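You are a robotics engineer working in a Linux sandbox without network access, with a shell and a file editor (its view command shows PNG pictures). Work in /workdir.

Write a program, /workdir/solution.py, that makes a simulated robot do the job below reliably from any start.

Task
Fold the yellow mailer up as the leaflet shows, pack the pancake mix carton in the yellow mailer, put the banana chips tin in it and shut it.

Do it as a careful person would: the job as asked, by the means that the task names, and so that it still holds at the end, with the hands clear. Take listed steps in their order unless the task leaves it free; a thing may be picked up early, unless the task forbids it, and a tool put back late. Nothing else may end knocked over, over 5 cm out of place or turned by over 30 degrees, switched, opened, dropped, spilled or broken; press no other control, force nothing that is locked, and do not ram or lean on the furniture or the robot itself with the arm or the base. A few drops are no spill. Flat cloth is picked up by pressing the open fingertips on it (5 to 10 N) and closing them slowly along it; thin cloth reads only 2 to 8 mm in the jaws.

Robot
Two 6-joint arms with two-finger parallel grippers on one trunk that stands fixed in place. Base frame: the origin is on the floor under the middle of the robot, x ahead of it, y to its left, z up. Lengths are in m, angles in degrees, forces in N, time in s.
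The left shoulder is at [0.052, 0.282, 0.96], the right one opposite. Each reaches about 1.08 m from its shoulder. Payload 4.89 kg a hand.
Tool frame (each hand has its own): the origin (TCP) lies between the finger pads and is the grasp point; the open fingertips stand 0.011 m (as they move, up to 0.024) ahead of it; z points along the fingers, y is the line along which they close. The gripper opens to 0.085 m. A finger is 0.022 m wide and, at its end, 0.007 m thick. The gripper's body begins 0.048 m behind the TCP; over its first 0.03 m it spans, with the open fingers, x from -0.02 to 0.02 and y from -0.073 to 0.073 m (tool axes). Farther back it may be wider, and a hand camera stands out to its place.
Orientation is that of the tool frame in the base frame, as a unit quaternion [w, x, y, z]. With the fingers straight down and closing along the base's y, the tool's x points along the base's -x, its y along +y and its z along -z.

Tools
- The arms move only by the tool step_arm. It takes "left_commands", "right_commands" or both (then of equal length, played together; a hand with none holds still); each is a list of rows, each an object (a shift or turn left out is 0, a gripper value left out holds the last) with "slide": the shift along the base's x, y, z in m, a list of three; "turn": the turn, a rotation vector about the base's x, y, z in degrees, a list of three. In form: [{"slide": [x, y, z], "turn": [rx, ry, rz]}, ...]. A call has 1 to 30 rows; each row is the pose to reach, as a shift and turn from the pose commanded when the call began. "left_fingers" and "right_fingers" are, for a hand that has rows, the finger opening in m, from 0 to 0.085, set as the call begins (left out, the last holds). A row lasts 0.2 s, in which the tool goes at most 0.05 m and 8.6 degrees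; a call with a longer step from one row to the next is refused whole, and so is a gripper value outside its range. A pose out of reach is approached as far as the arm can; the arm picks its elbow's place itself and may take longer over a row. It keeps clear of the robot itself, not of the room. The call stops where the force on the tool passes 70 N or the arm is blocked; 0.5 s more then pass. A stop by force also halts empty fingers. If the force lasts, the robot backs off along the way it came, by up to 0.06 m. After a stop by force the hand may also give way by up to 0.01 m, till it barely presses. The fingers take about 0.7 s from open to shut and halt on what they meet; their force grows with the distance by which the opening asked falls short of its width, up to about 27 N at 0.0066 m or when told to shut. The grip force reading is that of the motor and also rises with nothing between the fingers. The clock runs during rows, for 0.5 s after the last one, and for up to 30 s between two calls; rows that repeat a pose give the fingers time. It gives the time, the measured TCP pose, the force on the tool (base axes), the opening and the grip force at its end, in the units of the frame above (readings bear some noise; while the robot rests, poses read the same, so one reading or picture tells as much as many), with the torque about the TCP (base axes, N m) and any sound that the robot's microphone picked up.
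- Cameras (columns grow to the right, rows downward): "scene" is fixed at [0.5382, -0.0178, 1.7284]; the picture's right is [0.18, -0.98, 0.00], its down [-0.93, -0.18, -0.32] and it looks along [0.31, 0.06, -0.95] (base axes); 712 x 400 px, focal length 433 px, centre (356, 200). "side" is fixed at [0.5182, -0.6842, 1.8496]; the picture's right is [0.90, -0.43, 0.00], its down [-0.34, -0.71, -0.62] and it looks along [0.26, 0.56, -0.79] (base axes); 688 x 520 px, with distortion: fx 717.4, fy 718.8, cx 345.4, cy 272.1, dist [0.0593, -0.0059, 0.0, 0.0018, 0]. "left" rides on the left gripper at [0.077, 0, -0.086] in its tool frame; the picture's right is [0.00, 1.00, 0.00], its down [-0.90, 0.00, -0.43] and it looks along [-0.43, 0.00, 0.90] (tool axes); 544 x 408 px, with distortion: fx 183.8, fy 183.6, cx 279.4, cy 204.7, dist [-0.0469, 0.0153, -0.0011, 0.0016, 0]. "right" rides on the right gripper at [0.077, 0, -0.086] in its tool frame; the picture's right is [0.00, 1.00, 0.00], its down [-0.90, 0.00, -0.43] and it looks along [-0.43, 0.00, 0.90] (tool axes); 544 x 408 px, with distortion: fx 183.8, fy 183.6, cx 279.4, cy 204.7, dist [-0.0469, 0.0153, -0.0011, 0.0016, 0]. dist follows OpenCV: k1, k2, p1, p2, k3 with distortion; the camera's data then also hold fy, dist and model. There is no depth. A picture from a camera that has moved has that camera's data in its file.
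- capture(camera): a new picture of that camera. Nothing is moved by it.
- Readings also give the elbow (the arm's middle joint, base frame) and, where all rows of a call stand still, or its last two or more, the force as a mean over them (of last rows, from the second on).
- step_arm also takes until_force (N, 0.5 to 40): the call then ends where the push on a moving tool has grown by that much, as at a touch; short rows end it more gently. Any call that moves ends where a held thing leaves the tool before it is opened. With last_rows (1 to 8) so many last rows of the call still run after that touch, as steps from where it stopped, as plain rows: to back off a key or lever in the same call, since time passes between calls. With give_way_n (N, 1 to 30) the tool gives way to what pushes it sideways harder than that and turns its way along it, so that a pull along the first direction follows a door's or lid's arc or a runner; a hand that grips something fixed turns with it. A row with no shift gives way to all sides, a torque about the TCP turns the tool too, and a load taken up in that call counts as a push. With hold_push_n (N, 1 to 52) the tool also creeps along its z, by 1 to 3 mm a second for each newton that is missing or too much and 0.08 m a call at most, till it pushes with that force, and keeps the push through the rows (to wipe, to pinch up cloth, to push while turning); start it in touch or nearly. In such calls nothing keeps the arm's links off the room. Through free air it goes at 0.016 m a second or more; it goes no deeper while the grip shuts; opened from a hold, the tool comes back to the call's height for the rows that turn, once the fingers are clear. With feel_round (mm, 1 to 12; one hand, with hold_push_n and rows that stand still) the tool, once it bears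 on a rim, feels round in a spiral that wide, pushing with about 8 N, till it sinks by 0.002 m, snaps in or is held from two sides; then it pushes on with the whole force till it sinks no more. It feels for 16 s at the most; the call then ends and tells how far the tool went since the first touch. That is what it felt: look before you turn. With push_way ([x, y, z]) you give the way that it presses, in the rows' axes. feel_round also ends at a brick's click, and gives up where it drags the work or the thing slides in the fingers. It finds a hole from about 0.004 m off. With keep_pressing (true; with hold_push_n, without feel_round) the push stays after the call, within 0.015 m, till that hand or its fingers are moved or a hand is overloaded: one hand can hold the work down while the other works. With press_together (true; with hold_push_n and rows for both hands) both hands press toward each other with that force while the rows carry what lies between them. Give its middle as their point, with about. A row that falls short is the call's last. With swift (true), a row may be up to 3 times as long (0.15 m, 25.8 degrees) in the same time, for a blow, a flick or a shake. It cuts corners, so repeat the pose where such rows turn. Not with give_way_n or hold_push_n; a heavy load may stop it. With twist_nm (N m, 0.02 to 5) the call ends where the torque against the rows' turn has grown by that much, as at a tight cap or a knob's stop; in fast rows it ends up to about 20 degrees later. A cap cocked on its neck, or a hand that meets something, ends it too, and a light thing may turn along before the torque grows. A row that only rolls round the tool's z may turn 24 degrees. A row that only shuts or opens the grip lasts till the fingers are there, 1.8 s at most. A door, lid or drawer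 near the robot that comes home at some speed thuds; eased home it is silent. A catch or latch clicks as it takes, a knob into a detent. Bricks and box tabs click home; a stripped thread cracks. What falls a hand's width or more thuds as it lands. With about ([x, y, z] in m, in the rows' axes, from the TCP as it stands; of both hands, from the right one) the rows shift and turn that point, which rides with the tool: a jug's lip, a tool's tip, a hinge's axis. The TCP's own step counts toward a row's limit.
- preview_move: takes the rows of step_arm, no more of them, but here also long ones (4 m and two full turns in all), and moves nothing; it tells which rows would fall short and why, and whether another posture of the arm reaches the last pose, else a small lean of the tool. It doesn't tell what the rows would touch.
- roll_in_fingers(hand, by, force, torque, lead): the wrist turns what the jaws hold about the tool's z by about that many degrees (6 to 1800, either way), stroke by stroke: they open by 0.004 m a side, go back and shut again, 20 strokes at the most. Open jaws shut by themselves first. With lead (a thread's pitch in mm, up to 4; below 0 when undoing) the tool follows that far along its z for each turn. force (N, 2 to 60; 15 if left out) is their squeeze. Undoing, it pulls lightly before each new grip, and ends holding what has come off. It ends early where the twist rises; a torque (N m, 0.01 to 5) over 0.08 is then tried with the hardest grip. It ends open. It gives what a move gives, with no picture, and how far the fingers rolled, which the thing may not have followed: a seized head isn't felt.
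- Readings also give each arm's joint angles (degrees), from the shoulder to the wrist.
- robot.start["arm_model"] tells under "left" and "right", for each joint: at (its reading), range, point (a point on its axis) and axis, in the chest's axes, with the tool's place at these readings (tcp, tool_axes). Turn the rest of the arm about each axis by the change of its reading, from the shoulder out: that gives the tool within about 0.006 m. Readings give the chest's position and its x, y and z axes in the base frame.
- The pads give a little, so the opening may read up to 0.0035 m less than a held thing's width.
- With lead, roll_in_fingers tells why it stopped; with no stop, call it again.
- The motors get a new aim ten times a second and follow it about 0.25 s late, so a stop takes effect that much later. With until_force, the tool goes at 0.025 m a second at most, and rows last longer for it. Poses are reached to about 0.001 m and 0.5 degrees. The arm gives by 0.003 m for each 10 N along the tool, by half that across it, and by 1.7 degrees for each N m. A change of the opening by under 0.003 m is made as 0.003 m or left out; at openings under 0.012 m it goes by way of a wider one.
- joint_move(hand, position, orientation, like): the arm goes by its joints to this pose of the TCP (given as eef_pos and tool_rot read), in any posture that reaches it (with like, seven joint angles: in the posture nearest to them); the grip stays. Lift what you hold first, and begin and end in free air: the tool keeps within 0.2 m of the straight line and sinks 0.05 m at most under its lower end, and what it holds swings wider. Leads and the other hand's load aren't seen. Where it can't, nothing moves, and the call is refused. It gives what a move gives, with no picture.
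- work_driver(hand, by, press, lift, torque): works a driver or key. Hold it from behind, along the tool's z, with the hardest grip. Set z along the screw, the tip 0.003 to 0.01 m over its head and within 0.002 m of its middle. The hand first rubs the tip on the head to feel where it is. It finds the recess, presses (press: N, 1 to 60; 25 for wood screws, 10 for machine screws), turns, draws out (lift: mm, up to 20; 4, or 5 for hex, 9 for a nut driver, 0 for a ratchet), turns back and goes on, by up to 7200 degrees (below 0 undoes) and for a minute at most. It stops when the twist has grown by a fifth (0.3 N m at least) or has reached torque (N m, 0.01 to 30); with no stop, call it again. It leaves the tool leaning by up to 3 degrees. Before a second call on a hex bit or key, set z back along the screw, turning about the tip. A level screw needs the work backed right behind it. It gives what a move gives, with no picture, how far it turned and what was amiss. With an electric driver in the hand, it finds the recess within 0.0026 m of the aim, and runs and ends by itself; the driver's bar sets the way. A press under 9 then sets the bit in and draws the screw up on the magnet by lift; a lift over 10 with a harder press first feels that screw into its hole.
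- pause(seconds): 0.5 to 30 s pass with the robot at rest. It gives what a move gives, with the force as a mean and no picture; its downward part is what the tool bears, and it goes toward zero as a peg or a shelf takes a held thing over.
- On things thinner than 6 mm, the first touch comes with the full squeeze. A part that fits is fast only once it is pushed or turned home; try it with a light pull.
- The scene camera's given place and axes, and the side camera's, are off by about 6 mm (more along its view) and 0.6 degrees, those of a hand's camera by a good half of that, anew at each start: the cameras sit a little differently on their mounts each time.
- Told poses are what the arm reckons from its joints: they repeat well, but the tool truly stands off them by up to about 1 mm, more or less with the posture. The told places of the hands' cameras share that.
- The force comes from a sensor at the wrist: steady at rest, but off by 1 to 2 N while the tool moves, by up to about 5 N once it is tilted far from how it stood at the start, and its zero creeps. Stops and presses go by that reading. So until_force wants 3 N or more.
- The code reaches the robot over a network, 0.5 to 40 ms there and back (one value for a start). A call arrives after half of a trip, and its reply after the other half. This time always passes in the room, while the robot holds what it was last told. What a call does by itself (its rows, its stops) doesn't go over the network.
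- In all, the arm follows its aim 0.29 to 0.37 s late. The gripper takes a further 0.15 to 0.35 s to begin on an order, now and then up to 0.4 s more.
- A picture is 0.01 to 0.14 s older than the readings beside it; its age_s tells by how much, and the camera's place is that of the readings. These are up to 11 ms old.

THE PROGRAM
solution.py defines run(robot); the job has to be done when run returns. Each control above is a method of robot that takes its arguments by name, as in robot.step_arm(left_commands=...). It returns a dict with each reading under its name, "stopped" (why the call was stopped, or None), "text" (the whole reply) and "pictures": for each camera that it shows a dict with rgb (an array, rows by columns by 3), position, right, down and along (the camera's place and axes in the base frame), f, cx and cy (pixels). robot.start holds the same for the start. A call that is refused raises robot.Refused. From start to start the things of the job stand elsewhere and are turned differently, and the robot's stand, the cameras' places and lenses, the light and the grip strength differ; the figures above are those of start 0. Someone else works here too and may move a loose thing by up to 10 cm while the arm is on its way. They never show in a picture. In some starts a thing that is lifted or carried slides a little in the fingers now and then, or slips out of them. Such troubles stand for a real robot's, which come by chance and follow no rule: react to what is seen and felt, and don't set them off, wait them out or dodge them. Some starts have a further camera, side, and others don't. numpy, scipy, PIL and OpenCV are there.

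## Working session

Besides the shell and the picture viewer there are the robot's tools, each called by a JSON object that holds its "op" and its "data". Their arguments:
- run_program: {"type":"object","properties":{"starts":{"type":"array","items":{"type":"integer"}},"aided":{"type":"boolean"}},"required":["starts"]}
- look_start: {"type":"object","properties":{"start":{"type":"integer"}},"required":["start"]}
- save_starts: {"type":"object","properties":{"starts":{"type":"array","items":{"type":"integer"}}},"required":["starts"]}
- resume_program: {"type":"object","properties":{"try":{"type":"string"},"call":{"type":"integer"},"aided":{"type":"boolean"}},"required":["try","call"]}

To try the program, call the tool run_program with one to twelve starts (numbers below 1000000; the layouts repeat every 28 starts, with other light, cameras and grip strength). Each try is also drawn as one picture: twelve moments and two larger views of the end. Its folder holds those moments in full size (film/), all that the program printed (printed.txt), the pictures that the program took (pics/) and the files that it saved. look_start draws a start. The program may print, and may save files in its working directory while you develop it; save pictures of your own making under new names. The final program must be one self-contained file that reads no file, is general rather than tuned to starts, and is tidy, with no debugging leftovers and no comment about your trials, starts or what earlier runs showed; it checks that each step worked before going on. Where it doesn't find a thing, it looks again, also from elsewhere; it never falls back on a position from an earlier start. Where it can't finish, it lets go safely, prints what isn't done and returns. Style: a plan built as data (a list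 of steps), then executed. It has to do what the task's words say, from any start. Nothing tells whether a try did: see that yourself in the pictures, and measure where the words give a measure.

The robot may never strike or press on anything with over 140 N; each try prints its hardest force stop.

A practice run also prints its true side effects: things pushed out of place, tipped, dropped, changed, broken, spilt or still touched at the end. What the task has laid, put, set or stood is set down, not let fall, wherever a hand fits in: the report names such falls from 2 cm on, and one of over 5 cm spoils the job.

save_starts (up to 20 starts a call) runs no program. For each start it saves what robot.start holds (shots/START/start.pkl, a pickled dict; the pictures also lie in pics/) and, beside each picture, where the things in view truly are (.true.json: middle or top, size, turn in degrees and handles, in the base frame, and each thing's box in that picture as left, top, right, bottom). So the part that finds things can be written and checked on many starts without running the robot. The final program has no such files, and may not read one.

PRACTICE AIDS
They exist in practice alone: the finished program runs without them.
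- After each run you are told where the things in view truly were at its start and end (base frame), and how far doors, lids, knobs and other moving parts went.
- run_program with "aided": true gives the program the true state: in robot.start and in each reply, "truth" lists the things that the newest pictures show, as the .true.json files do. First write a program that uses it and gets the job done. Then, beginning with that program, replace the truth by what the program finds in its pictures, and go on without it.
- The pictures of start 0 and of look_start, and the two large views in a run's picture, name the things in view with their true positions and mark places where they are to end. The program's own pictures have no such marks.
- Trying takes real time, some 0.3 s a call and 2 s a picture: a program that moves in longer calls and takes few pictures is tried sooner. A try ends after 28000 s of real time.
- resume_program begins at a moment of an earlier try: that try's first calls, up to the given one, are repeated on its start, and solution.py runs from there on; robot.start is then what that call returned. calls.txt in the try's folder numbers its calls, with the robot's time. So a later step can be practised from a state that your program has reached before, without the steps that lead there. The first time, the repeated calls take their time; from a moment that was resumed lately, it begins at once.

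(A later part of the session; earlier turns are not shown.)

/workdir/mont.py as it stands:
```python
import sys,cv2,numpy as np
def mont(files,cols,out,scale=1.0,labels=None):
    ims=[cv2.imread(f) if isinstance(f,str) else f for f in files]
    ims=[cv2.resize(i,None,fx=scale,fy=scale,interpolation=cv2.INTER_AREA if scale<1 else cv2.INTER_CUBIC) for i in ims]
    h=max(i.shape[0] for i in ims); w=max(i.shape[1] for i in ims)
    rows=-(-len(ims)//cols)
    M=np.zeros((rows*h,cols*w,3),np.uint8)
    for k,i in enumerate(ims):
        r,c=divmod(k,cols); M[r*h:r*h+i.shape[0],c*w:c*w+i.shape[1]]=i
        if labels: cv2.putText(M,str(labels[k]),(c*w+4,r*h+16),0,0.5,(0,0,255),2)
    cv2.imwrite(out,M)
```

View /workdir/m.png

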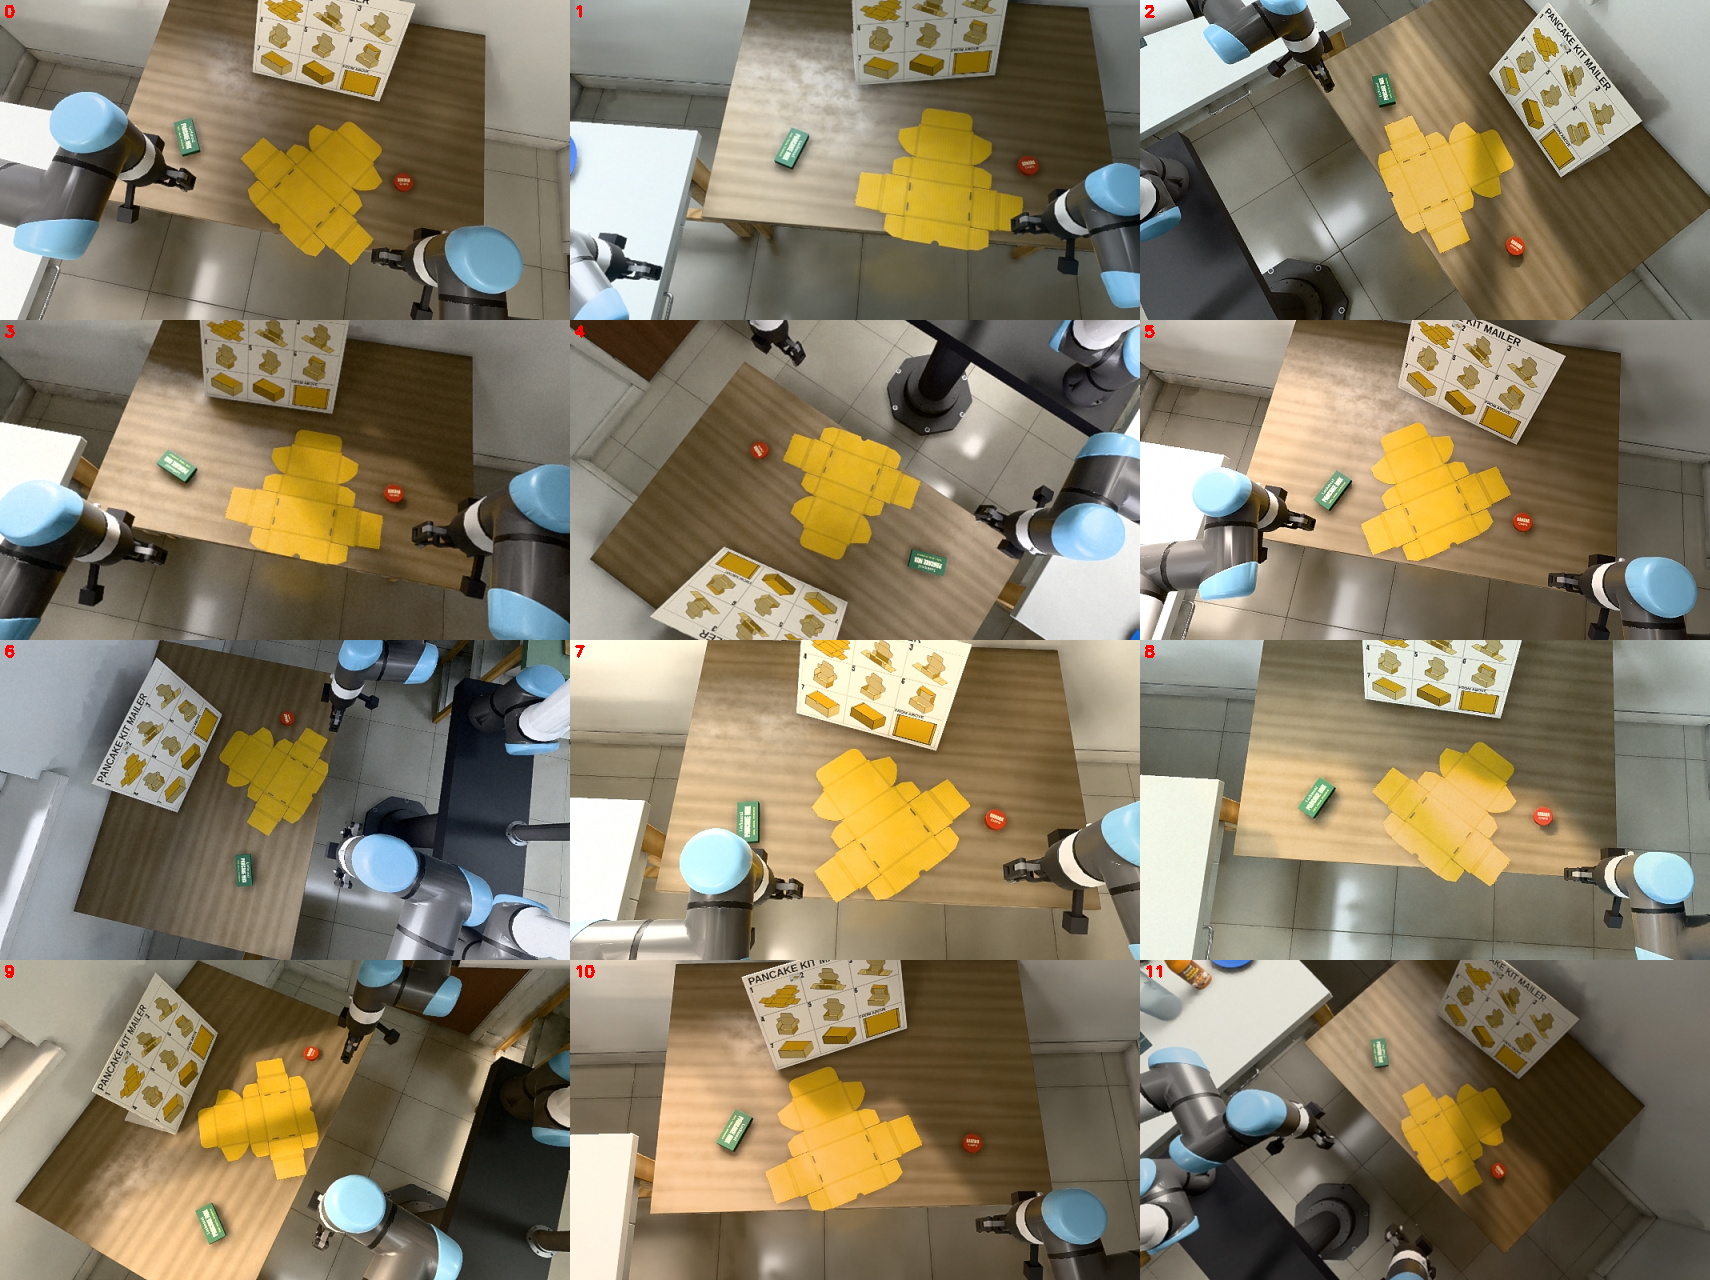

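View /workdir/l.png

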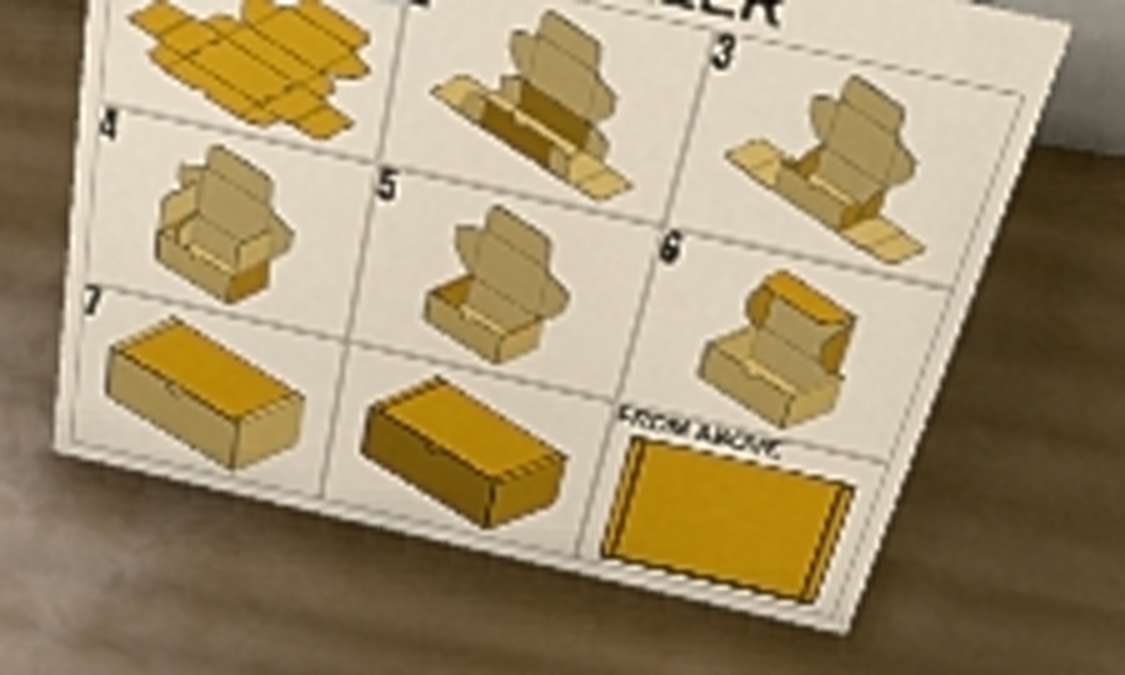

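View /workdir/l2.png

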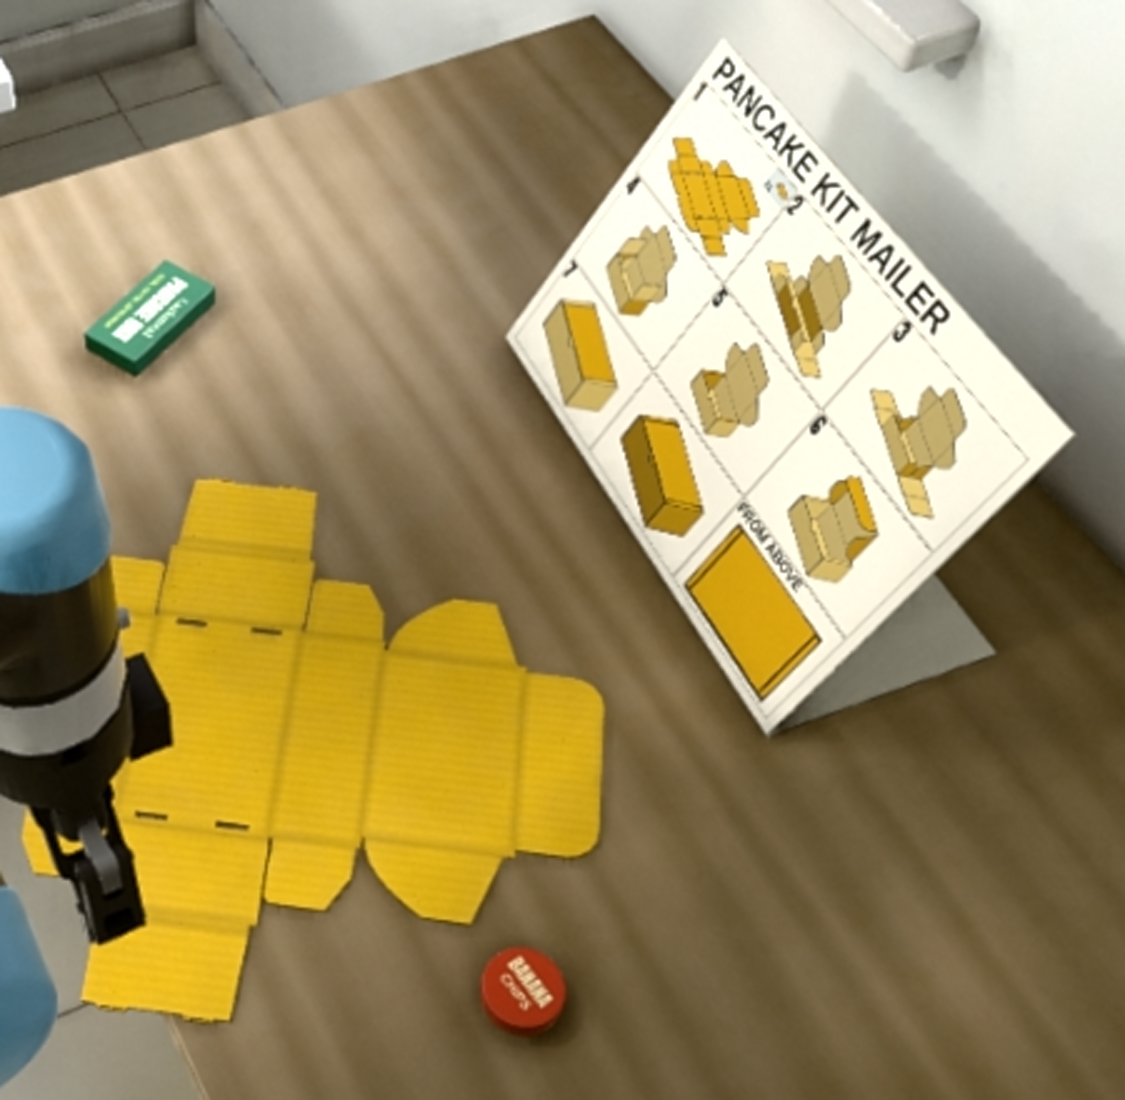

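```bash
cd /workdir; cat > geo.py <<'E'
import json,glob,numpy as np,collections
A=collections.defaultdict(list)
for s in range(28):
    d={}
    for f in glob.glob(f'shots/{s}/pics/*.true.json'):
        for t in json.load(open(f))['things']: d[t['name']]=t
    m=d['yellow mailer']; c=np.array(m['centre']); a=np.radians(m['yaw'])
    R=np.array([[np.cos(a),-np.sin(a),0],[np.sin(a),np.cos(a),0],[0,0,1]])
    for n,t in d.items():
        if 'mailer' in n:
            for k in('centre','pivot','top'):
                if k in t: A[n,k].append(R.T@(np.array(t[k])-c))
            if 'handles' in t: A[n,'handle'].append(R.T@(np.array(t['handles'][0])-c))
            if 'axis' in t: A[n,'axis'].append(R.T@np.array(t['axis'])/1000)
            if 'shut_open' in t: A[n,'so'].append(np.array(t['shut_open']+[t['now']])/1000)
for k in sorted(A): print(k,len(A[k]),np.round(np.mean(A[k],0)*1000,1),np.round(np.std(A[k],0)*1000,1))
E
python3 geo.py
python3 -c "
from mont import *
mont([f'shots/{s}/pics/000_scene.png' for s in range(12,28)],4,'m.png',0.6,list(range(12,28)))"
```

```text
('yellow mailer', 'centre') 28 [0. 0. 0.] [0. 0. 0.]
('yellow mailer back wall', 'axis') 15 [ 1. -0.  0.] [0. 0. 0.]
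('yellow mailer back wall', 'centre') 15 [ 0.2 85.6  0. ] [0.4 0.3 0. ]
('yellow mailer back wall', 'pivot') 15 [ 0.2 54.   0. ] [0.4 0.4 0. ]
('yellow mailer back wall', 'so') 15 [90.  0.  0.] [0. 0. 0.]
('yellow mailer front wall', 'axis') 26 [-1.  0.  0.] [0. 0. 0.]
('yellow mailer front wall', 'centre') 26 [  0.1 -85.2   0. ] [0.6 0.3 0. ]
('yellow mailer front wall', 'pivot') 26 [  0.1 -54.    0. ] [0.5 0.3 0. ]
('yellow mailer front wall', 'so') 26 [90.  0.  0.] [0. 0. 0.]
('yellow mailer inside', 'top') 28 [0.2 3.9 2. ] [0.4 0.4 0. ]
('yellow mailer left back ear', 'axis') 15 [0. 1. 0.] [0. 0. 0.]
('yellow mailer left back ear', 'centre') 15 [-108.6   84.2    0. ] [0.5 0.8 0. ]
('yellow mailer left back ear', 'handle') 15 [-126.7   80.2    0. ] [0.5 0.7 0. ]
('yellow mailer left back ear', 'pivot') 15 [-84.9  86.3   0. ] [0.6 0.5 0. ]
('yellow mailer left back ear', 'so') 15 [90.  0.  0.] [0. 0. 0.]
('yellow mailer left front ear', 'axis') 25 [0. 1. 0.] [0. 0. 0.]
('yellow mailer left front ear', 'centre') 25 [-108.8  -84.     0. ] [0.6 0.6 0. ]
('yellow mailer left front ear', 'handle') 25 [-127.   -80.1    0. ] [0.6 0.6 0. ]
('yellow mailer left front ear', 'pivot') 25 [-85.  -86.1   0. ] [0.6 0.5 0. ]
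('yellow mailer left front ear', 'so') 25 [90.  0.  0.] [0. 0. 0.]
('yellow mailer left inner wall', 'axis') 20 [0. 1. 0.] [0. 0. 0.]
('yellow mailer left inner wall', 'centre') 20 [-1.89e+02  1.00e-01  0.00e+00] [0.3 1.  0. ]
('yellow mailer left inner wall', 'handle') 20 [-2.123e+02  2.000e-01  0.000e+00] [0.4 1.1 0. ]
('yellow mailer left inner wall', 'pivot') 20 [-1.579e+02  1.000e-01  0.000e+00] [0.4 0.9 0. ]
('yellow mailer left inner wall', 'so') 20 [90.  0.  0.] [0. 0. 0.]
('yellow mailer left lid wing', 'axis') 4 [0. 1. 0.] [0. 0. 0.]
('yellow mailer left lid wing', 'centre') 4 [-99.6 169.8   0. ] [0.6 0.3 0. ]
('yellow mailer left lid wing', 'handle') 4 [-122.1  180.5    0. ] [1.  0.1 0. ]
('yellow mailer left lid wing', 'pivot') 4 [-76.3 167.9   0. ] [0.5 0.3 0. ]
('yellow mailer left lid wing', 'so') 4 [90.  0.  0.] [0. 0. 0.]
('yellow mailer left outer wall', 'axis') 25 [0. 1. 0.] [0. 0. 0.]
('yellow mailer left outer wall', 'centre') 25 [-1.199e+02 -1.000e-01  0.000e+00] [0.4 0.7 0. ]
('yellow mailer left outer wall', 'pivot') 25 [-88.3  -0.1   0. ] [0.5 0.6 0. ]
('yellow mailer left outer wall', 'so') 25 [90.  0.  0.] [0. 0. 0.]
('yellow mailer left wall top', 'axis') 22 [0. 1. 0.] [0. 0. 0.]
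('yellow mailer left wall top', 'centre') 22 [-1.547e+02  1.000e-01  0.000e+00] [0.4 0.8 0. ]
('yellow mailer left wall top', 'pivot') 22 [-1.513e+02  1.000e-01  0.000e+00] [0.4 0.7 0. ]
('yellow mailer left wall top', 'so') 22 [90.  0.  0.] [0. 0. 0.]
('yellow mailer lid', 'axis') 5 [1. 0. 0.] [0. 0. 0.]
('yellow mailer lid', 'centre') 5 [1.000e-01 1.694e+02 0.000e+00] [0.5 0.3 0. ]
('yellow mailer lid', 'pivot') 5 [ -0.  117.1   0. ] [0.2 0.3 0. ]
('yellow mailer lid', 'so') 5 [90.  0.  0.] [0. 0. 0.]
('yellow mailer right back ear', 'axis') 18 [ 0. -1.  0.] [0. 0. 0.]
('yellow mailer right back ear', 'centre') 18 [109.   84.1   0. ] [0.6 0.6 0. ]
('yellow mailer right back ear', 'handle') 18 [127.  80.   0.] [0.4 0.6 0. ]
('yellow mailer right back ear', 'pivot') 18 [85.  86.2  0. ] [0.4 0.6 0. ]
('yellow mailer right back ear', 'so') 18 [90.  0.  0.] [0. 0. 0.]
('yellow mailer right front ear', 'axis') 24 [-0. -1.  0.] [0. 0. 0.]
('yellow mailer right front ear', 'centre') 24 [108.8 -84.3   0. ] [0.6 0.7 0. ]
('yellow mailer right front ear', 'handle') 24 [126.9 -80.4   0. ] [0.5 0.7 0. ]
('yellow mailer right front ear', 'pivot') 24 [ 84.8 -86.3   0. ] [0.6 0.6 0. ]
('yellow mailer right front ear', 'so') 24 [90.  0.  0.] [0. 0. 0.]
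('yellow mailer right inner wall', 'axis') 23 [-0. -1.  0.] [0. 0. 0.]
('yellow mailer right inner wall', 'centre') 23 [189.2  -0.2   0. ] [0.4 0.9 0. ]
('yellow mailer right inner wall', 'handle') 23 [ 2.125e+02 -2.000e-01  0.000e+00] [0.4 1.  0. ]
('yellow mailer right inner wall', 'pivot') 23 [ 1.582e+02 -1.000e-01  0.000e+00] [0.3 0.7 0. ]
('yellow mailer right inner wall', 'so') 23 [90.  0.  0.] [0. 0. 0.]
('yellow mailer right lid wing', 'axis') 12 [-0. -1.  0.] [0. 0. 0.]
('yellow mailer right lid wing', 'centre') 12 [100.5 169.6   0. ] [0.7 0.6 0. ]
('yellow mailer right lid wing', 'handle') 12 [123.5 180.1   0. ] [0.6 0.4 0. ]
('yellow mailer right lid wing', 'pivot') 12 [ 77.3 167.9   0. ] [0.6 0.3 0. ]
('yellow mailer right lid wing', 'so') 12 [90.  0.  0.] [0. 0. 0.]
('yellow mailer right outer wall', 'axis') 22 [ 0. -1.  0.] [0. 0. 0.]
('yellow mailer right outer wall', 'centre') 22 [ 1.201e+02 -1.000e-01  0.000e+00] [0.4 0.6 0. ]
('yellow mailer right outer wall', 'pivot') 22 [88.4 -0.1  0. ] [0.3 0.6 0. ]
('yellow mailer right outer wall', 'so') 22 [90.  0.  0.] [0. 0. 0.]
('yellow mailer right wall top', 'axis') 23 [-0. -1.  0.] [0. 0. 0.]
('yellow mailer right wall top', 'centre') 23 [155.   -0.2   0. ] [0.4 0.8 0. ]
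('yellow mailer right wall top', 'pivot') 23 [ 1.514e+02 -1.000e-01  0.000e+00] [0.5 0.7 0. ]
('yellow mailer right wall top', 'so') 23 [90.  0.  0.] [0. 0. 0.]
('yellow mailer tuck flap', 'axis') 1 [1. 0. 0.] [0. 0. 0.]
('yellow mailer tuck flap', 'centre') 1 [ -0.8 249.6   0. ] [0. 0. 0.]
('yellow mailer tuck flap', 'handle') 1 [ -0.6 269.7   0. ] [0. 0. 0.]
('yellow mailer tuck flap', 'pivot') 1 [ -0.6 221.4   0. ] [0. 0. 0.]
('yellow mailer tuck flap', 'so') 1 [90.  0.  0.] [0. 0. 0.]
```

View /workdir/m.png

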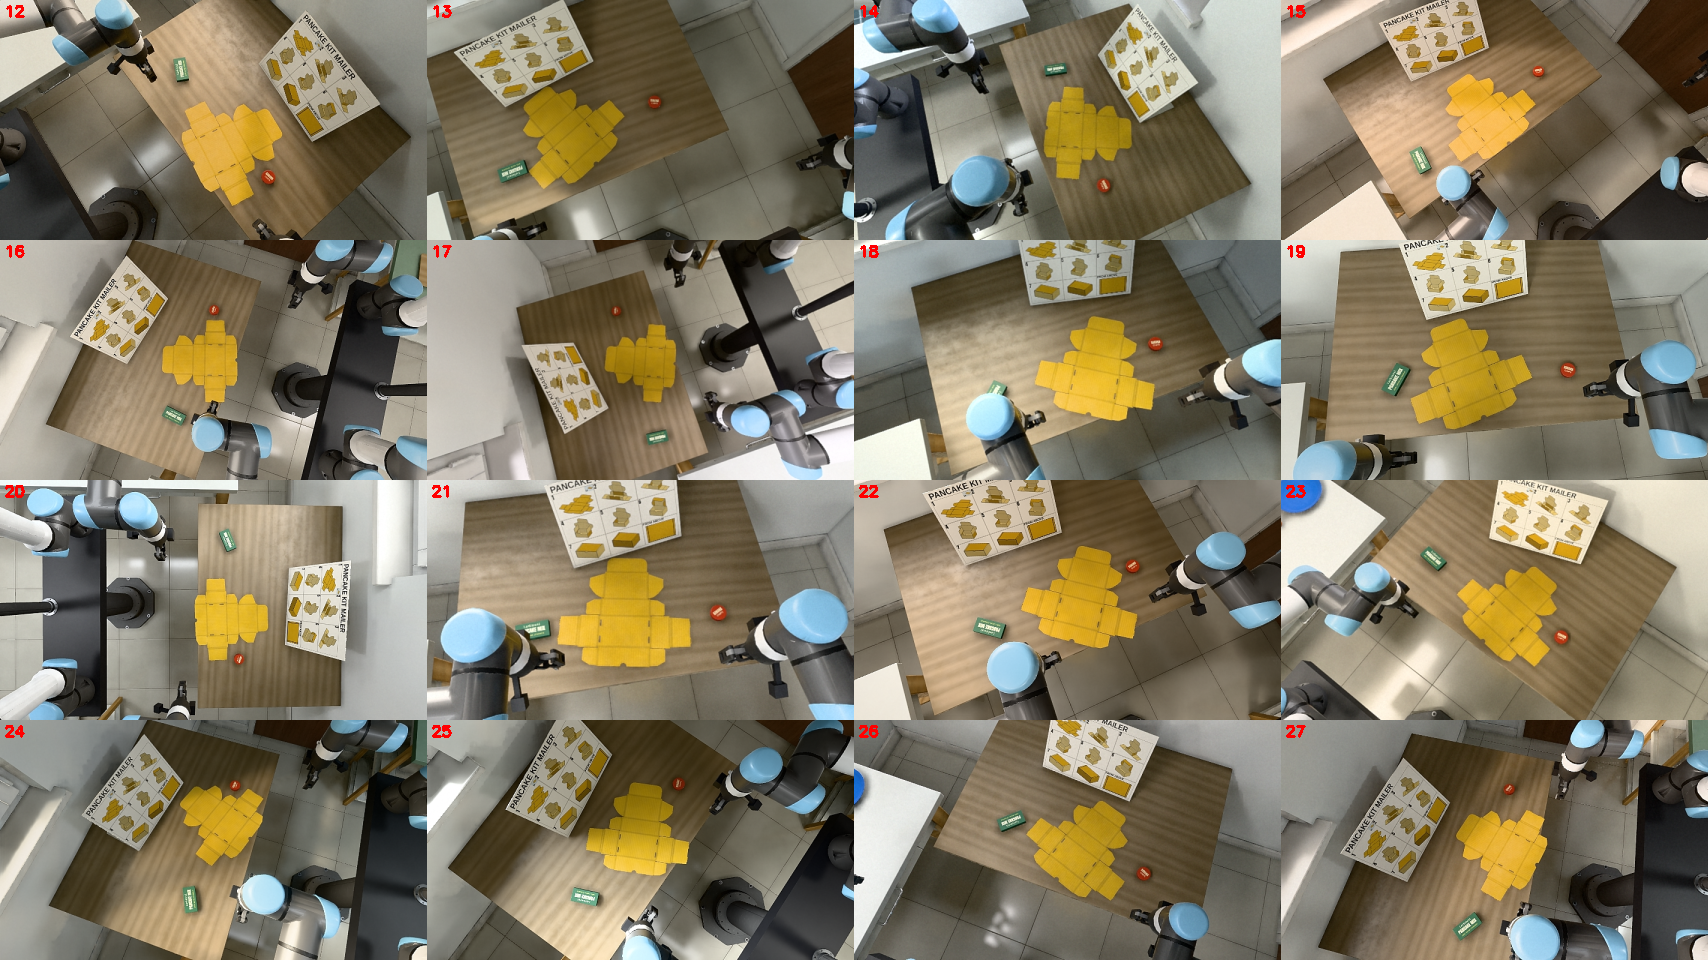

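```bash
mkdir -p /workdir/dev; cd /workdir; cat > dev/lib0.py <<'E'
import numpy as np, cv2, json, time, pickle
from scipy.spatial.transform import Rotation as Rot
np.set_printoptions(precision=4, suppress=True, linewidth=200)
DOWN=np.diag([-1.,1,-1])
def rv(axis,deg): return Rot.from_rotvec(np.radians(deg)*np.asarray(axis,float)/np.linalg.norm(axis)).as_matrix()
def qR(q): return Rot.from_quat([q[1],q[2],q[3],q[0]]).as_matrix()
X,Y,Z=np.eye(3)
class Rig:
    def __init__(s,robot):
        s.r=robot; s.last=robot.start; s.cmd={}; s.T={}
        for h in('left','right'): s.cmd[h]=s.meas(h)
        s.note(robot.start)
    def note(s,o):
        t=o.get('truth')
        if t:
            for x in (t['things'] if isinstance(t,dict) else t): s.T[x['name'].replace('yellow mailer ','')]=x
    def meas(s,h): return np.array(s.last[h+'_eef_pos']),qR(s.last[h+'_tool_rot'])
    def rows(s,h,path,step,astep):
        p,R=s.cmd[h]; out=[]
        for q,Q in path:
            w=Rot.from_matrix(Q@R.T).as_rotvec()
            n=max(1,int(np.ceil(max(np.linalg.norm(q-p)/step,np.degrees(np.linalg.norm(w))/astep)-1e-6)))
            for i in range(1,n+1): out.append((p+(q-p)*i/n,Rot.from_rotvec(w*i/n).as_matrix()@R))
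            p,R=q,Q
        return out
    def go(s,left=None,right=None,lf=None,rf=None,step=0.04,astep=8,say=None,**kw):
        P={}
        for h,pa,f in(('left',left,lf),('right',right,rf)):
            if pa is None and f is not None: pa=[s.cmd[h]]*3
            if pa is not None:
                if isinstance(pa,tuple): pa=[pa]
                P[h]=s.rows(h,pa,step,astep)
        n=max(len(v) for v in P.values())
        for h in P: P[h]+= [P[h][-1]]*(n-len(P[h]))
        for k in range(0,n,30):
            a=dict(kw)
            for h,f in(('left',lf),('right',rf)):
                if h in P:
                    p,R=s.cmd[h]
                    a[h+'_commands']=[{'slide':(q-p).tolist(),'turn':Rot.from_matrix(Q@R.T).as_rotvec(degrees=True).tolist()} for q,Q in P[h][k:k+30]]
                    if f is not None and k==0: a[h+'_fingers']=f
            o=s.last=s.r.step_arm(**a); s.note(o)
            for h in P: s.cmd[h]=P[h][k:k+30][-1]
            if o['stopped']:
                print('STOPPED',o['stopped'])
                for h in P: s.cmd[h]=s.meas(h)
                break
        for h in P:
            e=s.meas(h)[0]-s.cmd[h][0]
            print(say or '',h,'t',o['time_s'],'err',np.round(e*1000,1),'F',o[h+'_wrist_force'],'w',o[h+'_gripper_width'])
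        return o
    def cap(s,c):
        o=s.r.capture(camera=c); s.note(o); return o
    def angles(s): return {k:v['now'] for k,v in s.T.items() if 'now' in v}
E
cat > dev/e1.py <<'E'
def run(robot):
    g=Rig(robot)
    print(robot.start['truth'])
    m=g.T['yellow mailer']; c=np.array(m['centre']); B=rv(Z,m['yaw'])
    o=g.go(left=(np.array([0.6,0.4,1.0]),DOWN),right=(np.array([0.6,-0.35,1.0]),DOWN),lf=0.085,rf=0.085)
    print(o['text']); print(list(o), list(o['pictures']))
    t=time.time();o=g.cap('scene'); print(o['text'],list(o),time.time()-t); print(o.get('truth'))
    Rc=rv(Y,25.5)@DOWN
    def cam_at(p,R): return (np.array(p)-R@[0.077,0,-0.086],R)
    for u,v in((0,0),(0.12,0),(0,0.17)):
        g.go(right=cam_at(c+B@[u,v,0.17],Rc)); g.cap('right')
    R=rv(Y,-30)@DOWN
    g.go(right=cam_at([0.95,0.0,1.0],R)); g.cap('right')
    g.go(right=(np.array([0.7,-0.1,0.95]),DOWN))
    # look at the right gripper with the left camera
    R=rv(X,-80)@rv(Z,-90)@DOWN
    print(robot.preview_move(left_commands=[{'slide':[0.1,-0.3,0.0],'turn':Rot.from_matrix(R@DOWN.T).as_rotvec(degrees=True).tolist()}])['text'])
    g.go(left=(np.array([0.7,0.05,0.95]),R)); g.cap('left')
    g.go(right=(np.array([0.7,-0.1,0.95]),rv(Z,90)@DOWN)); g.cap('left')
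    g.go(rf=0.0); g.cap('left');g.cap('right')
    o=g.go(rf=0.04); g.cap('left'); g.cap('side')
    print(o['text'])
E
cat dev/lib0.py dev/e1.py > solution.py
```

```text
(no output)
```

{"op": "run_program", "data": {"starts": [20], "aided": true}}

```text
start 20: the program ran to its end; ended at 24 s after 22 calls; force stops 0; side effects: none; picture: runs/003_start20/film.png
truly, at the start (base frame, m): yellow mailer middle [0.753, -0.071, 0.741], turned -88.0 degrees; pancake mix carton middle [0.81, 0.355, 0.75], turned 113.0 degrees; yellow mailer inside top [0.757, -0.071, 0.743], turned -88.0 degrees; banana chips tin middle [0.873, -0.283, 0.749], turned -109.0 degrees; yellow mailer right inner wall middle [0.759, -0.26, 0.741], turned to 0.0 degrees (shut 90.0, open 0.0); yellow mailer right front ear middle [0.672, -0.182, 0.741], turned to -0.0 degrees (shut 90.0, open 0.0); yellow mailer right wall top middle [0.758, -0.226, 0.741], turned to 0.0 degrees (shut 90.0, open 0.0); yellow mailer right outer wall middle [0.757, -0.191, 0.741], turned to -0.0 degrees (shut 90.0, open 0.0); yellow mailer front wall middle [0.668, -0.074, 0.741], turned to -0.0 degrees (shut 90.0, open 0.0); yellow mailer right back ear middle [0.841, -0.177, 0.741], turned to 0.0 degrees (shut 90.0, open 0.0); yellow mailer left inner wall middle [0.747, 0.118, 0.741], turned to 0.0 degrees (shut 90.0, open 0.0); yellow mailer left front ear middle [0.666, 0.035, 0.741], turned to -0.0 degrees (shut 90.0, open 0.0); yellow mailer left wall top middle [0.748, 0.084, 0.741], turned to 0.0 degrees (shut 90.0, open 0.0); yellow mailer left outer wall middle [0.749, 0.049, 0.741], turned to -0.0 degrees (shut 90.0, open 0.0); yellow mailer back wall middle [0.839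, -0.068, 0.741], turned to -0.0 degrees (shut 90.0, open 0.0); yellow mailer right lid wing middle [0.926, -0.166, 0.741], turned to 0.0 degrees (shut 90.0, open 0.0)
truly, at the end (base frame, m): yellow mailer middle [0.753, -0.071, 0.741], turned -88.0 degrees; pancake mix carton middle [0.81, 0.355, 0.75], turned 113.0 degrees; yellow mailer inside top [0.757, -0.071, 0.743], turned -88.0 degrees; banana chips tin middle [0.873, -0.283, 0.749], turned -109.0 degrees; yellow mailer left front ear middle [0.666, 0.035, 0.741], turned to -0.0 degrees (shut 90.0, open 0.0); yellow mailer left outer wall middle [0.749, 0.049, 0.741], turned to -0.0 degrees (shut 90.0, open 0.0); yellow mailer left wall top middle [0.748, 0.084, 0.741], turned to 0.0 degrees (shut 90.0, open 0.0); yellow mailer left inner wall middle [0.747, 0.118, 0.741], turned to 0.0 degrees (shut 90.0, open 0.0); yellow mailer right front ear middle [0.672, -0.182, 0.741], turned to -0.0 degrees (shut 90.0, open 0.0); yellow mailer front wall middle [0.668, -0.074, 0.741], turned to -0.0 degrees (shut 90.0, open 0.0); yellow mailer left back ear middle [0.834, 0.041, 0.741], turned to 0.0 degrees (shut 90.0, open 0.0); yellow mailer back wall middle [0.839, -0.068, 0.741], turned to -0.0 degrees (shut 90.0, open 0.0); yellow mailer right outer wall middle [0.757, -0.191, 0.741], turned to -0.0 degrees (shut 90.0, open 0.0); yellow mailer right wall top middle [0.758, -0.226, 0.741], turned to 0.0 degrees (shut 90.0, open 0.0); yellow mailer right inner wall middle [0.759, -0.26, 0.741], turned to 0.0 degrees (shut 90.0, open 0.0); yellow mailer left lid wing middle [0.919, 0.035, 0.741], turned to 0.0 degrees (shut 90.0, open 0.0)
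truly, parts that move: yellow mailer right inner wall turns from 90 (shut) to 0 (open) degrees: 0 at the start, 0 to 0 on the way, 0 at the end; yellow mailer right front ear turns from 90 (shut) to 0 (open) degrees: -0 at the start, -0 to -0 on the way, -0 at the end; yellow mailer right wall top turns from 90 (shut) to 0 (open) degrees: 0 at the start, 0 to 0 on the way, 0 at the end; yellow mailer right outer wall turns from 90 (shut) to 0 (open) degrees: -0 at the start, -0 to -0 on the way, -0 at the end; yellow mailer front wall turns from 90 (shut) to 0 (open) degrees: -0 at the start, -0 to -0 on the way, -0 at the end; yellow mailer right back ear turns from 90 (shut) to 0 (open) degrees: 0 at the start, 0 to 0 on the way, 0 at the end; yellow mailer left inner wall turns from 90 (shut) to 0 (open) degrees: 0 at the start, 0 to 0 on the way, 0 at the end; yellow mailer left front ear turns from 90 (shut) to 0 (open) degrees: -0 at the start, -0 to -0 on the way, -0 at the end
0]}, {'name': 'yellow mailer right outer wall', 'centre': [0.757, -0.191, 0.741], 'moves': 'turns', 'axis': [-1.0, -0.03, 0.0], 'pivot': [0.756, -0.159, 0.741], 'now': -0.0, 'shut_open': [90.0, 0.0]}, {'name': 'yellow mailer front wall', 'centre': [0.668, -0.074, 0.741], 'moves': 'turns', 'axis': [-0.03, 1.0, 0.0], 'pivot': [0.699, -0.073, 0.741], 'now': -0.0, 'shut_open': [90.0, 0.0]}, {'name': 'yellow mailer right back ear', 'centre': [0.841, -0.177, 0.741], 'handles': [[0.837, -0.195, 0.741]], 'moves': 'turns', 'axis': [-1.0, -0.03, 0.0], 'pivot': [0.842, -0.153, 0.741], 'now': 0.0, 'shut_open': [90.0, 0.0]}, {'name': 'yellow mailer left inner wall', 'centre': [0.747, 0.118, 0.741], 'handles': [[0.746, 0.141, 0.741]], 'moves': 'turns', 'axis': [1.0, 0.03, 0.0], 'pivot': [0.748, 0.087, 0.741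], 'now': 0.0, 'shut_open': [90.0, 0.0]}, {'name': 'yellow mailer left wall top', 'centre': [0.748, 0.084, 0.741], 'moves': 'turns', 'axis': [1.0, 0.03, 0.0], 'pivot': [0.748, 0.08, 0.741], 'now': 0.0, 'shut_open': [90.0, 0.0]}]
 right t 4.6 err [-0.5 -0.3 -0.3] F [-0.2, -0.5, -0.6] w 0.0853
 right t 5.9 err [ 0.1 -0.3  0.3] F [-0.4, 0.7, -0.2] w 0.0853
 right t 7.3 err [-126.3  -95.1   -0.2] F [-0.3, -0.2, -0.8] w 0.0853
 right t 9.4 err [-126.8  -95.8    0.6] F [0.7, 1.1, 0.6] w 0.0853
 right t 12.1 err [-126.4  -95.5   -0.4] F [0.6, 0.5, 0.5] w 0.0853
every row is in reach
 left t 15.9 err [ 0.  -0.9 -0.1] F [1.0, 0.5, -1.1] w 0.0853
 right t 19.0 err [-126.2  -95.6   -0.3] F [0.3, -0.2, -0.3] w 0.0853
 right t 21.3 err [-126.2  -95.6   -0.2] F [0.3, 0.1, -0.1] w 0.0
 right t 23.5 err [-126.2  -95.6   -0.2] F [0.2, 0.0, -0.1] w 0.04
time_s: 23.5
left_eef_pos: [0.7001, 0.05, 0.9502]
left_tool_rot: [0.454, 0.541, 0.541, -0.456]
left_wrist_force: [0.8, 0.8, -1.2]
left_mean force: [1.04, 0.5, -1.09]
left_torque: [-0.17, 0.1, -0.16]
left_gripper_width: 0.0853
left_grip_force: 0.0
left_joint angles: [-0.2, 40.3, 0.0, 97.1, 135.3, 9.9, -92.0]
left_elbow: [0.335, 0.414, 1.2839]
right_eef_pos: [0.5738, -0.1956, 0.9498]
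right_tool_rot: [0.0, -0.706, 0.708, 0.002]
right_wrist_force: [0.2, 0.0, -0.1]
right_mean force: [0.25, -0.03, -0.08]
right_torque: [0.0, 0.03, 0.01]
right_gripper_width: 0.04
right_grip_force: 0.1
right_joint angles: [9.7, 13.3, 0.0, 104.3, 117.4, 89.8, -80.2]
right_elbow: [0.155, -0.3971, 1.3741]
right joints allow a turn about the tool's z of: [250.0, -90.0]
chest position: [0.0, -0.0, 0.96]
chest axes: [[1.0, 0.0, 0.0], [0.0, 1.0, 0.0], [0.0, 0.0, 1.0]]
```

```bash
cd /workdir; ls runs/003_start20 runs/003_start20/*/; cat runs/003_start20/calls.txt; cut -c1-400 runs/003_start20/printed.txt | head -80
```

```text
runs/003_start20:
calls.txt
film
film.png
pics
printed.txt
solution.py

runs/003_start20/film/:
00_0s.png
01_0s.png
02_2s.png
03_2s.png
04_7s.png
05_7s.png
06_16s.png
07_16s.png
08_21s.png
09_21s.png
10_24s.png
11_24s.png

runs/003_start20/pics/:
000_left.json
000_left.png
000_right.json
000_right.png
000_scene.json
000_scene.png
000_side.json
000_side.png
002_scene.json
002_scene.png
004_right.json
004_right.png
006_right.json
006_right.png
009_right.json
009_right.png
011_right.json
011_right.png
016_left.json
016_left.png
018_left.json
018_left.png
021_left.json
021_left.png
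022_right.json
022_right.png
024_left.json
024_left.png
025_side.json
025_side.png
1 1.7 s step_arm
2 1.7 s capture
3 4.6 s step_arm
4 4.6 s capture
5 5.9 s step_arm
6 5.9 s capture
7 7.3 s step_arm
8 7.3 s capture
9 9.4 s step_arm
10 9.5 s capture
11 12.1 s step_arm
12 12.2 s preview_move
13 15.9 s step_arm
14 15.9 s capture
15 19.0 s step_arm
16 19.0 s capture
17 21.3 s step_arm
18 21.3 s capture
19 21.4 s capture
20 23.5 s step_arm
21 23.5 s capture
22 23.5 s capture
[{'name': 'yellow mailer', 'centre': [0.753, -0.071, 0.741], 'size': [0.176, 0.108, 0.003], 'yaw': -88.0, 'tilt': 0, 'foot_top_z': [0.74, 0.743]}, {'name': 'pancake mix carton', 'centre': [0.81, 0.355, 0.75], 'size': [0.11, 0.055, 0.02], 'yaw': 113.0, 'tilt': 0, 'foot_top_z': [0.74, 0.76]}, {'name': 'yellow mailer inside', 'top': [0.757, -0.071, 0.743], 'size': [0.132, 0.081], 'yaw': -88.0}, {'nam
 left t 1.7 err [0.1 0.6 0.4] F [1.0, 0.6, 1.2] w 0.0853
 right t 1.7 err [ 0.  -0.3  0.3] F [0.2, 0.3, 0.0] w 0.0853
time_s: 1.7
left_eef_pos: [0.6001, 0.4006, 1.0004]
left_tool_rot: [0.0, 0.0, 1.0, -0.001]
left_wrist_force: [1.0, 0.6, 1.2]
left_torque: [-0.1, 0.13, 0.0]
left_gripper_width: 0.0853
left_grip_force: 0.0
left_joint angles: [-12.4, 7.7, 0.0, 103.0, 110.7, 89.9, -12.3]
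left_elbow: [0.117, 0.425, 1.3808]
right_eef_pos: [0.6, -0.3503, 1.0003]
right_tool_rot: [0.001, 0.0, 1.0, 0.0]
right_wrist_force: [0.2, 0.3, 0.0]
right_torque: [-0.04, 0.02, 0.0]
right_gripper_width: 0.0853
right_grip_force: 0.1
right_joint angles: [-6.9, 8.2, 0.0, 102.5, 110.8, 90.0, -6.9]
right_elbow: [0.1214, -0.4201, 1.381]
left joints allow a turn about the tool's z of: [160.0, -180.0]
right joints allow a turn about the tool's z of: [180.0, -160.0]
chest position: [0.0001, -0.0, 0.96]
chest axes: [[1.0, 0.0, -0.0001], [0.0, 1.0, 0.0], [0.0001, 0.0, 1.0]]
['stopped', 'text', 'time_s', 'left_eef_pos', 'left_tool_rot', 'left_wrist_force', 'left_torque', 'left_gripper_width', 'left_grip_force', 'left_joint angles', 'left_elbow', 'right_eef_pos', 'right_tool_rot', 'right_wrist_force', 'right_torque', 'right_gripper_width', 'right_grip_force', 'right_joint angles', 'right_elbow', "left joints allow a turn about the tool's z of", "right joints allow a tu
taken ['stopped', 'text', 'taken', 'truth', 'pictures'] 0.4445223808288574
[{'name': 'yellow mailer', 'centre': [0.753, -0.071, 0.741], 'size': [0.176, 0.108, 0.003], 'yaw': -88.0, 'tilt': 0, 'foot_top_z': [0.74, 0.743]}, {'name': 'pancake mix carton', 'centre': [0.81, 0.355, 0.75], 'size': [0.11, 0.055, 0.02], 'yaw': 113.0, 'tilt': 0, 'foot_top_z': [0.74, 0.76]}, {'name': 'yellow mailer inside', 'top': [0.757, -0.071, 0.743], 'size': [0.132, 0.081], 'yaw': -88.0}, {'nam
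 right t 4.6 err [-0.5 -0.3 -0.3] F [-0.2, -0.5, -0.6] w 0.0853
 right t 5.9 err [ 0.1 -0.3  0.3] F [-0.4, 0.7, -0.2] w 0.0853
 right t 7.3 err [-126.3  -95.1   -0.2] F [-0.3, -0.2, -0.8] w 0.0853
 right t 9.4 err [-126.8  -95.8    0.6] F [0.7, 1.1, 0.6] w 0.0853
 right t 12.1 err [-126.4  -95.5   -0.4] F [0.6, 0.5, 0.5] w 0.0853
every row is in reach
 left t 15.9 err [ 0.  -0.9 -0.1] F [1.0, 0.5, -1.1] w 0.0853
 right t 19.0 err [-126.2  -95.6   -0.3] F [0.3, -0.2, -0.3] w 0.0853
 right t 21.3 err [-126.2  -95.6   -0.2] F [0.3, 0.1, -0.1] w 0.0
 right t 23.5 err [-126.2  -95.6   -0.2] F [0.2, 0.0, -0.1] w 0.04
time_s: 23.5
left_eef_pos: [0.7001, 0.05, 0.9502]
left_tool_rot: [0.454, 0.541, 0.541, -0.456]
left_wrist_force: [0.8, 0.8, -1.2]
left_mean force: [1.04, 0.5, -1.09]
left_torque: [-0.17, 0.1, -0.16]
left_gripper_width: 0.0853
left_grip_force: 0.0
left_joint angles: [-0.2, 40.3, 0.0, 97.1, 135.3, 9.9, -92.0]
left_elbow: [0.335, 0.414, 1.2839]
right_eef_pos: [0.5738, -0.1956, 0.9498]
right_tool_rot: [0.0, -0.706, 0.708, 0.002]
right_wrist_force: [0.2, 0.0, -0.1]
right_mean force: [0.25, -0.03, -0.08]
right_torque: [0.0, 0.03, 0.01]
right_gripper_width: 0.04
right_grip_force: 0.1
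right_joint angles: [9.7, 13.3, 0.0, 104.3, 117.4, 89.8, -80.2]
right_elbow: [0.155, -0.3971, 1.3741]
right joints allow a turn about the tool's z of: [250.0, -90.0]
chest position: [0.0, -0.0, 0.96]
chest axes: [[1.0, 0.0, 0.0], [0.0, 1.0, 0.0], [0.0, 0.0, 1.0]]
```

View /workdir/runs/003_start20/film.png

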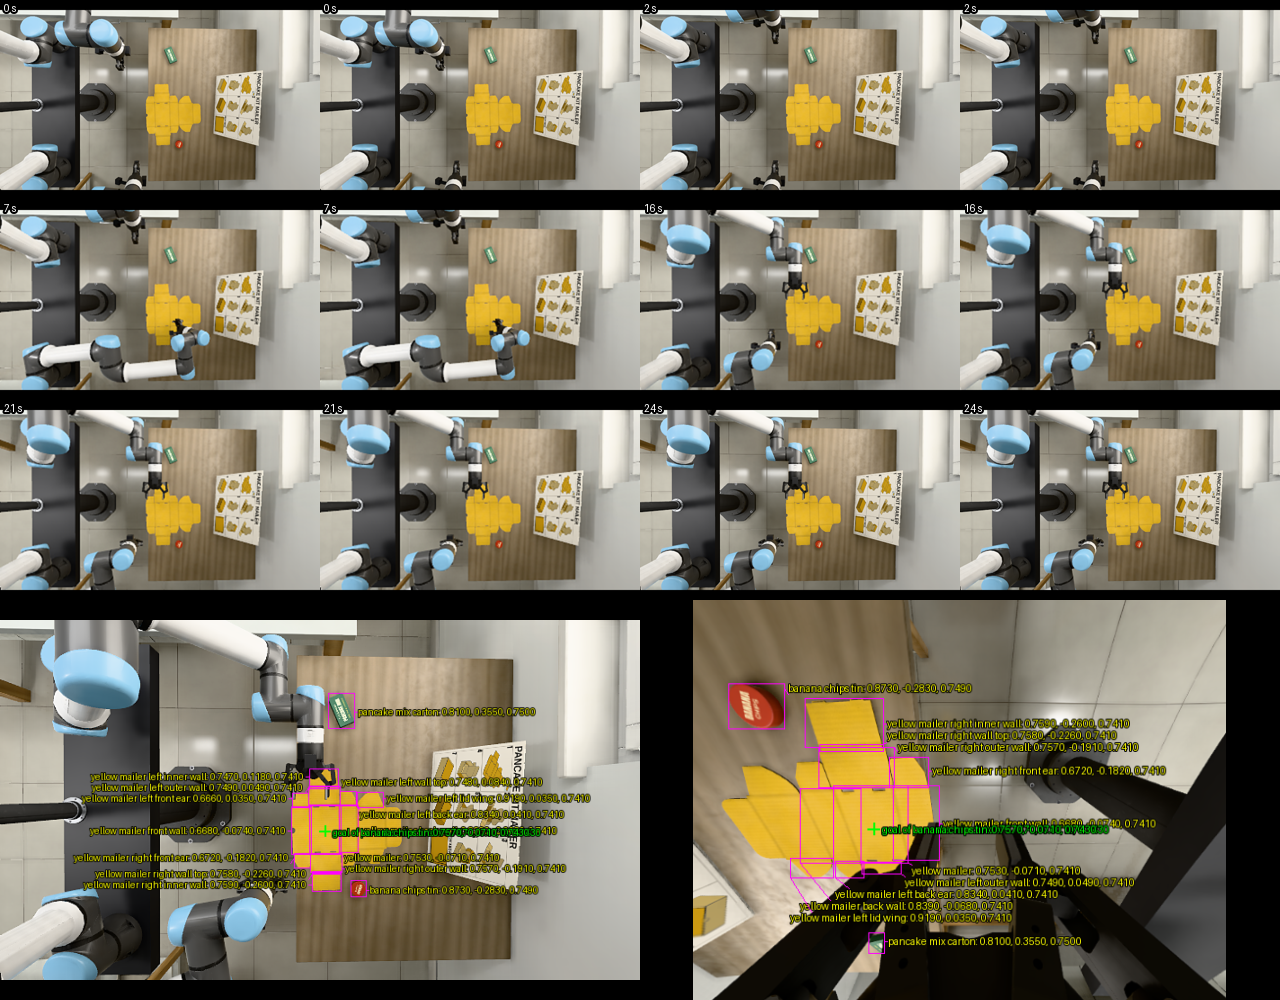

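```bash
cd /workdir; python3 -c "
from mont import *
d='runs/003_start20/pics/'
mont([d+f for f in ['004_right.png','006_right.png','009_right.png','011_right.png']],2,'m.png',1.6)
mont([d+f for f in ['016_left.png','018_left.png','021_left.png','022_right.png','024_left.png','025_side.png']],3,'l.png',1.0)
"
```

```text
(no output)
```

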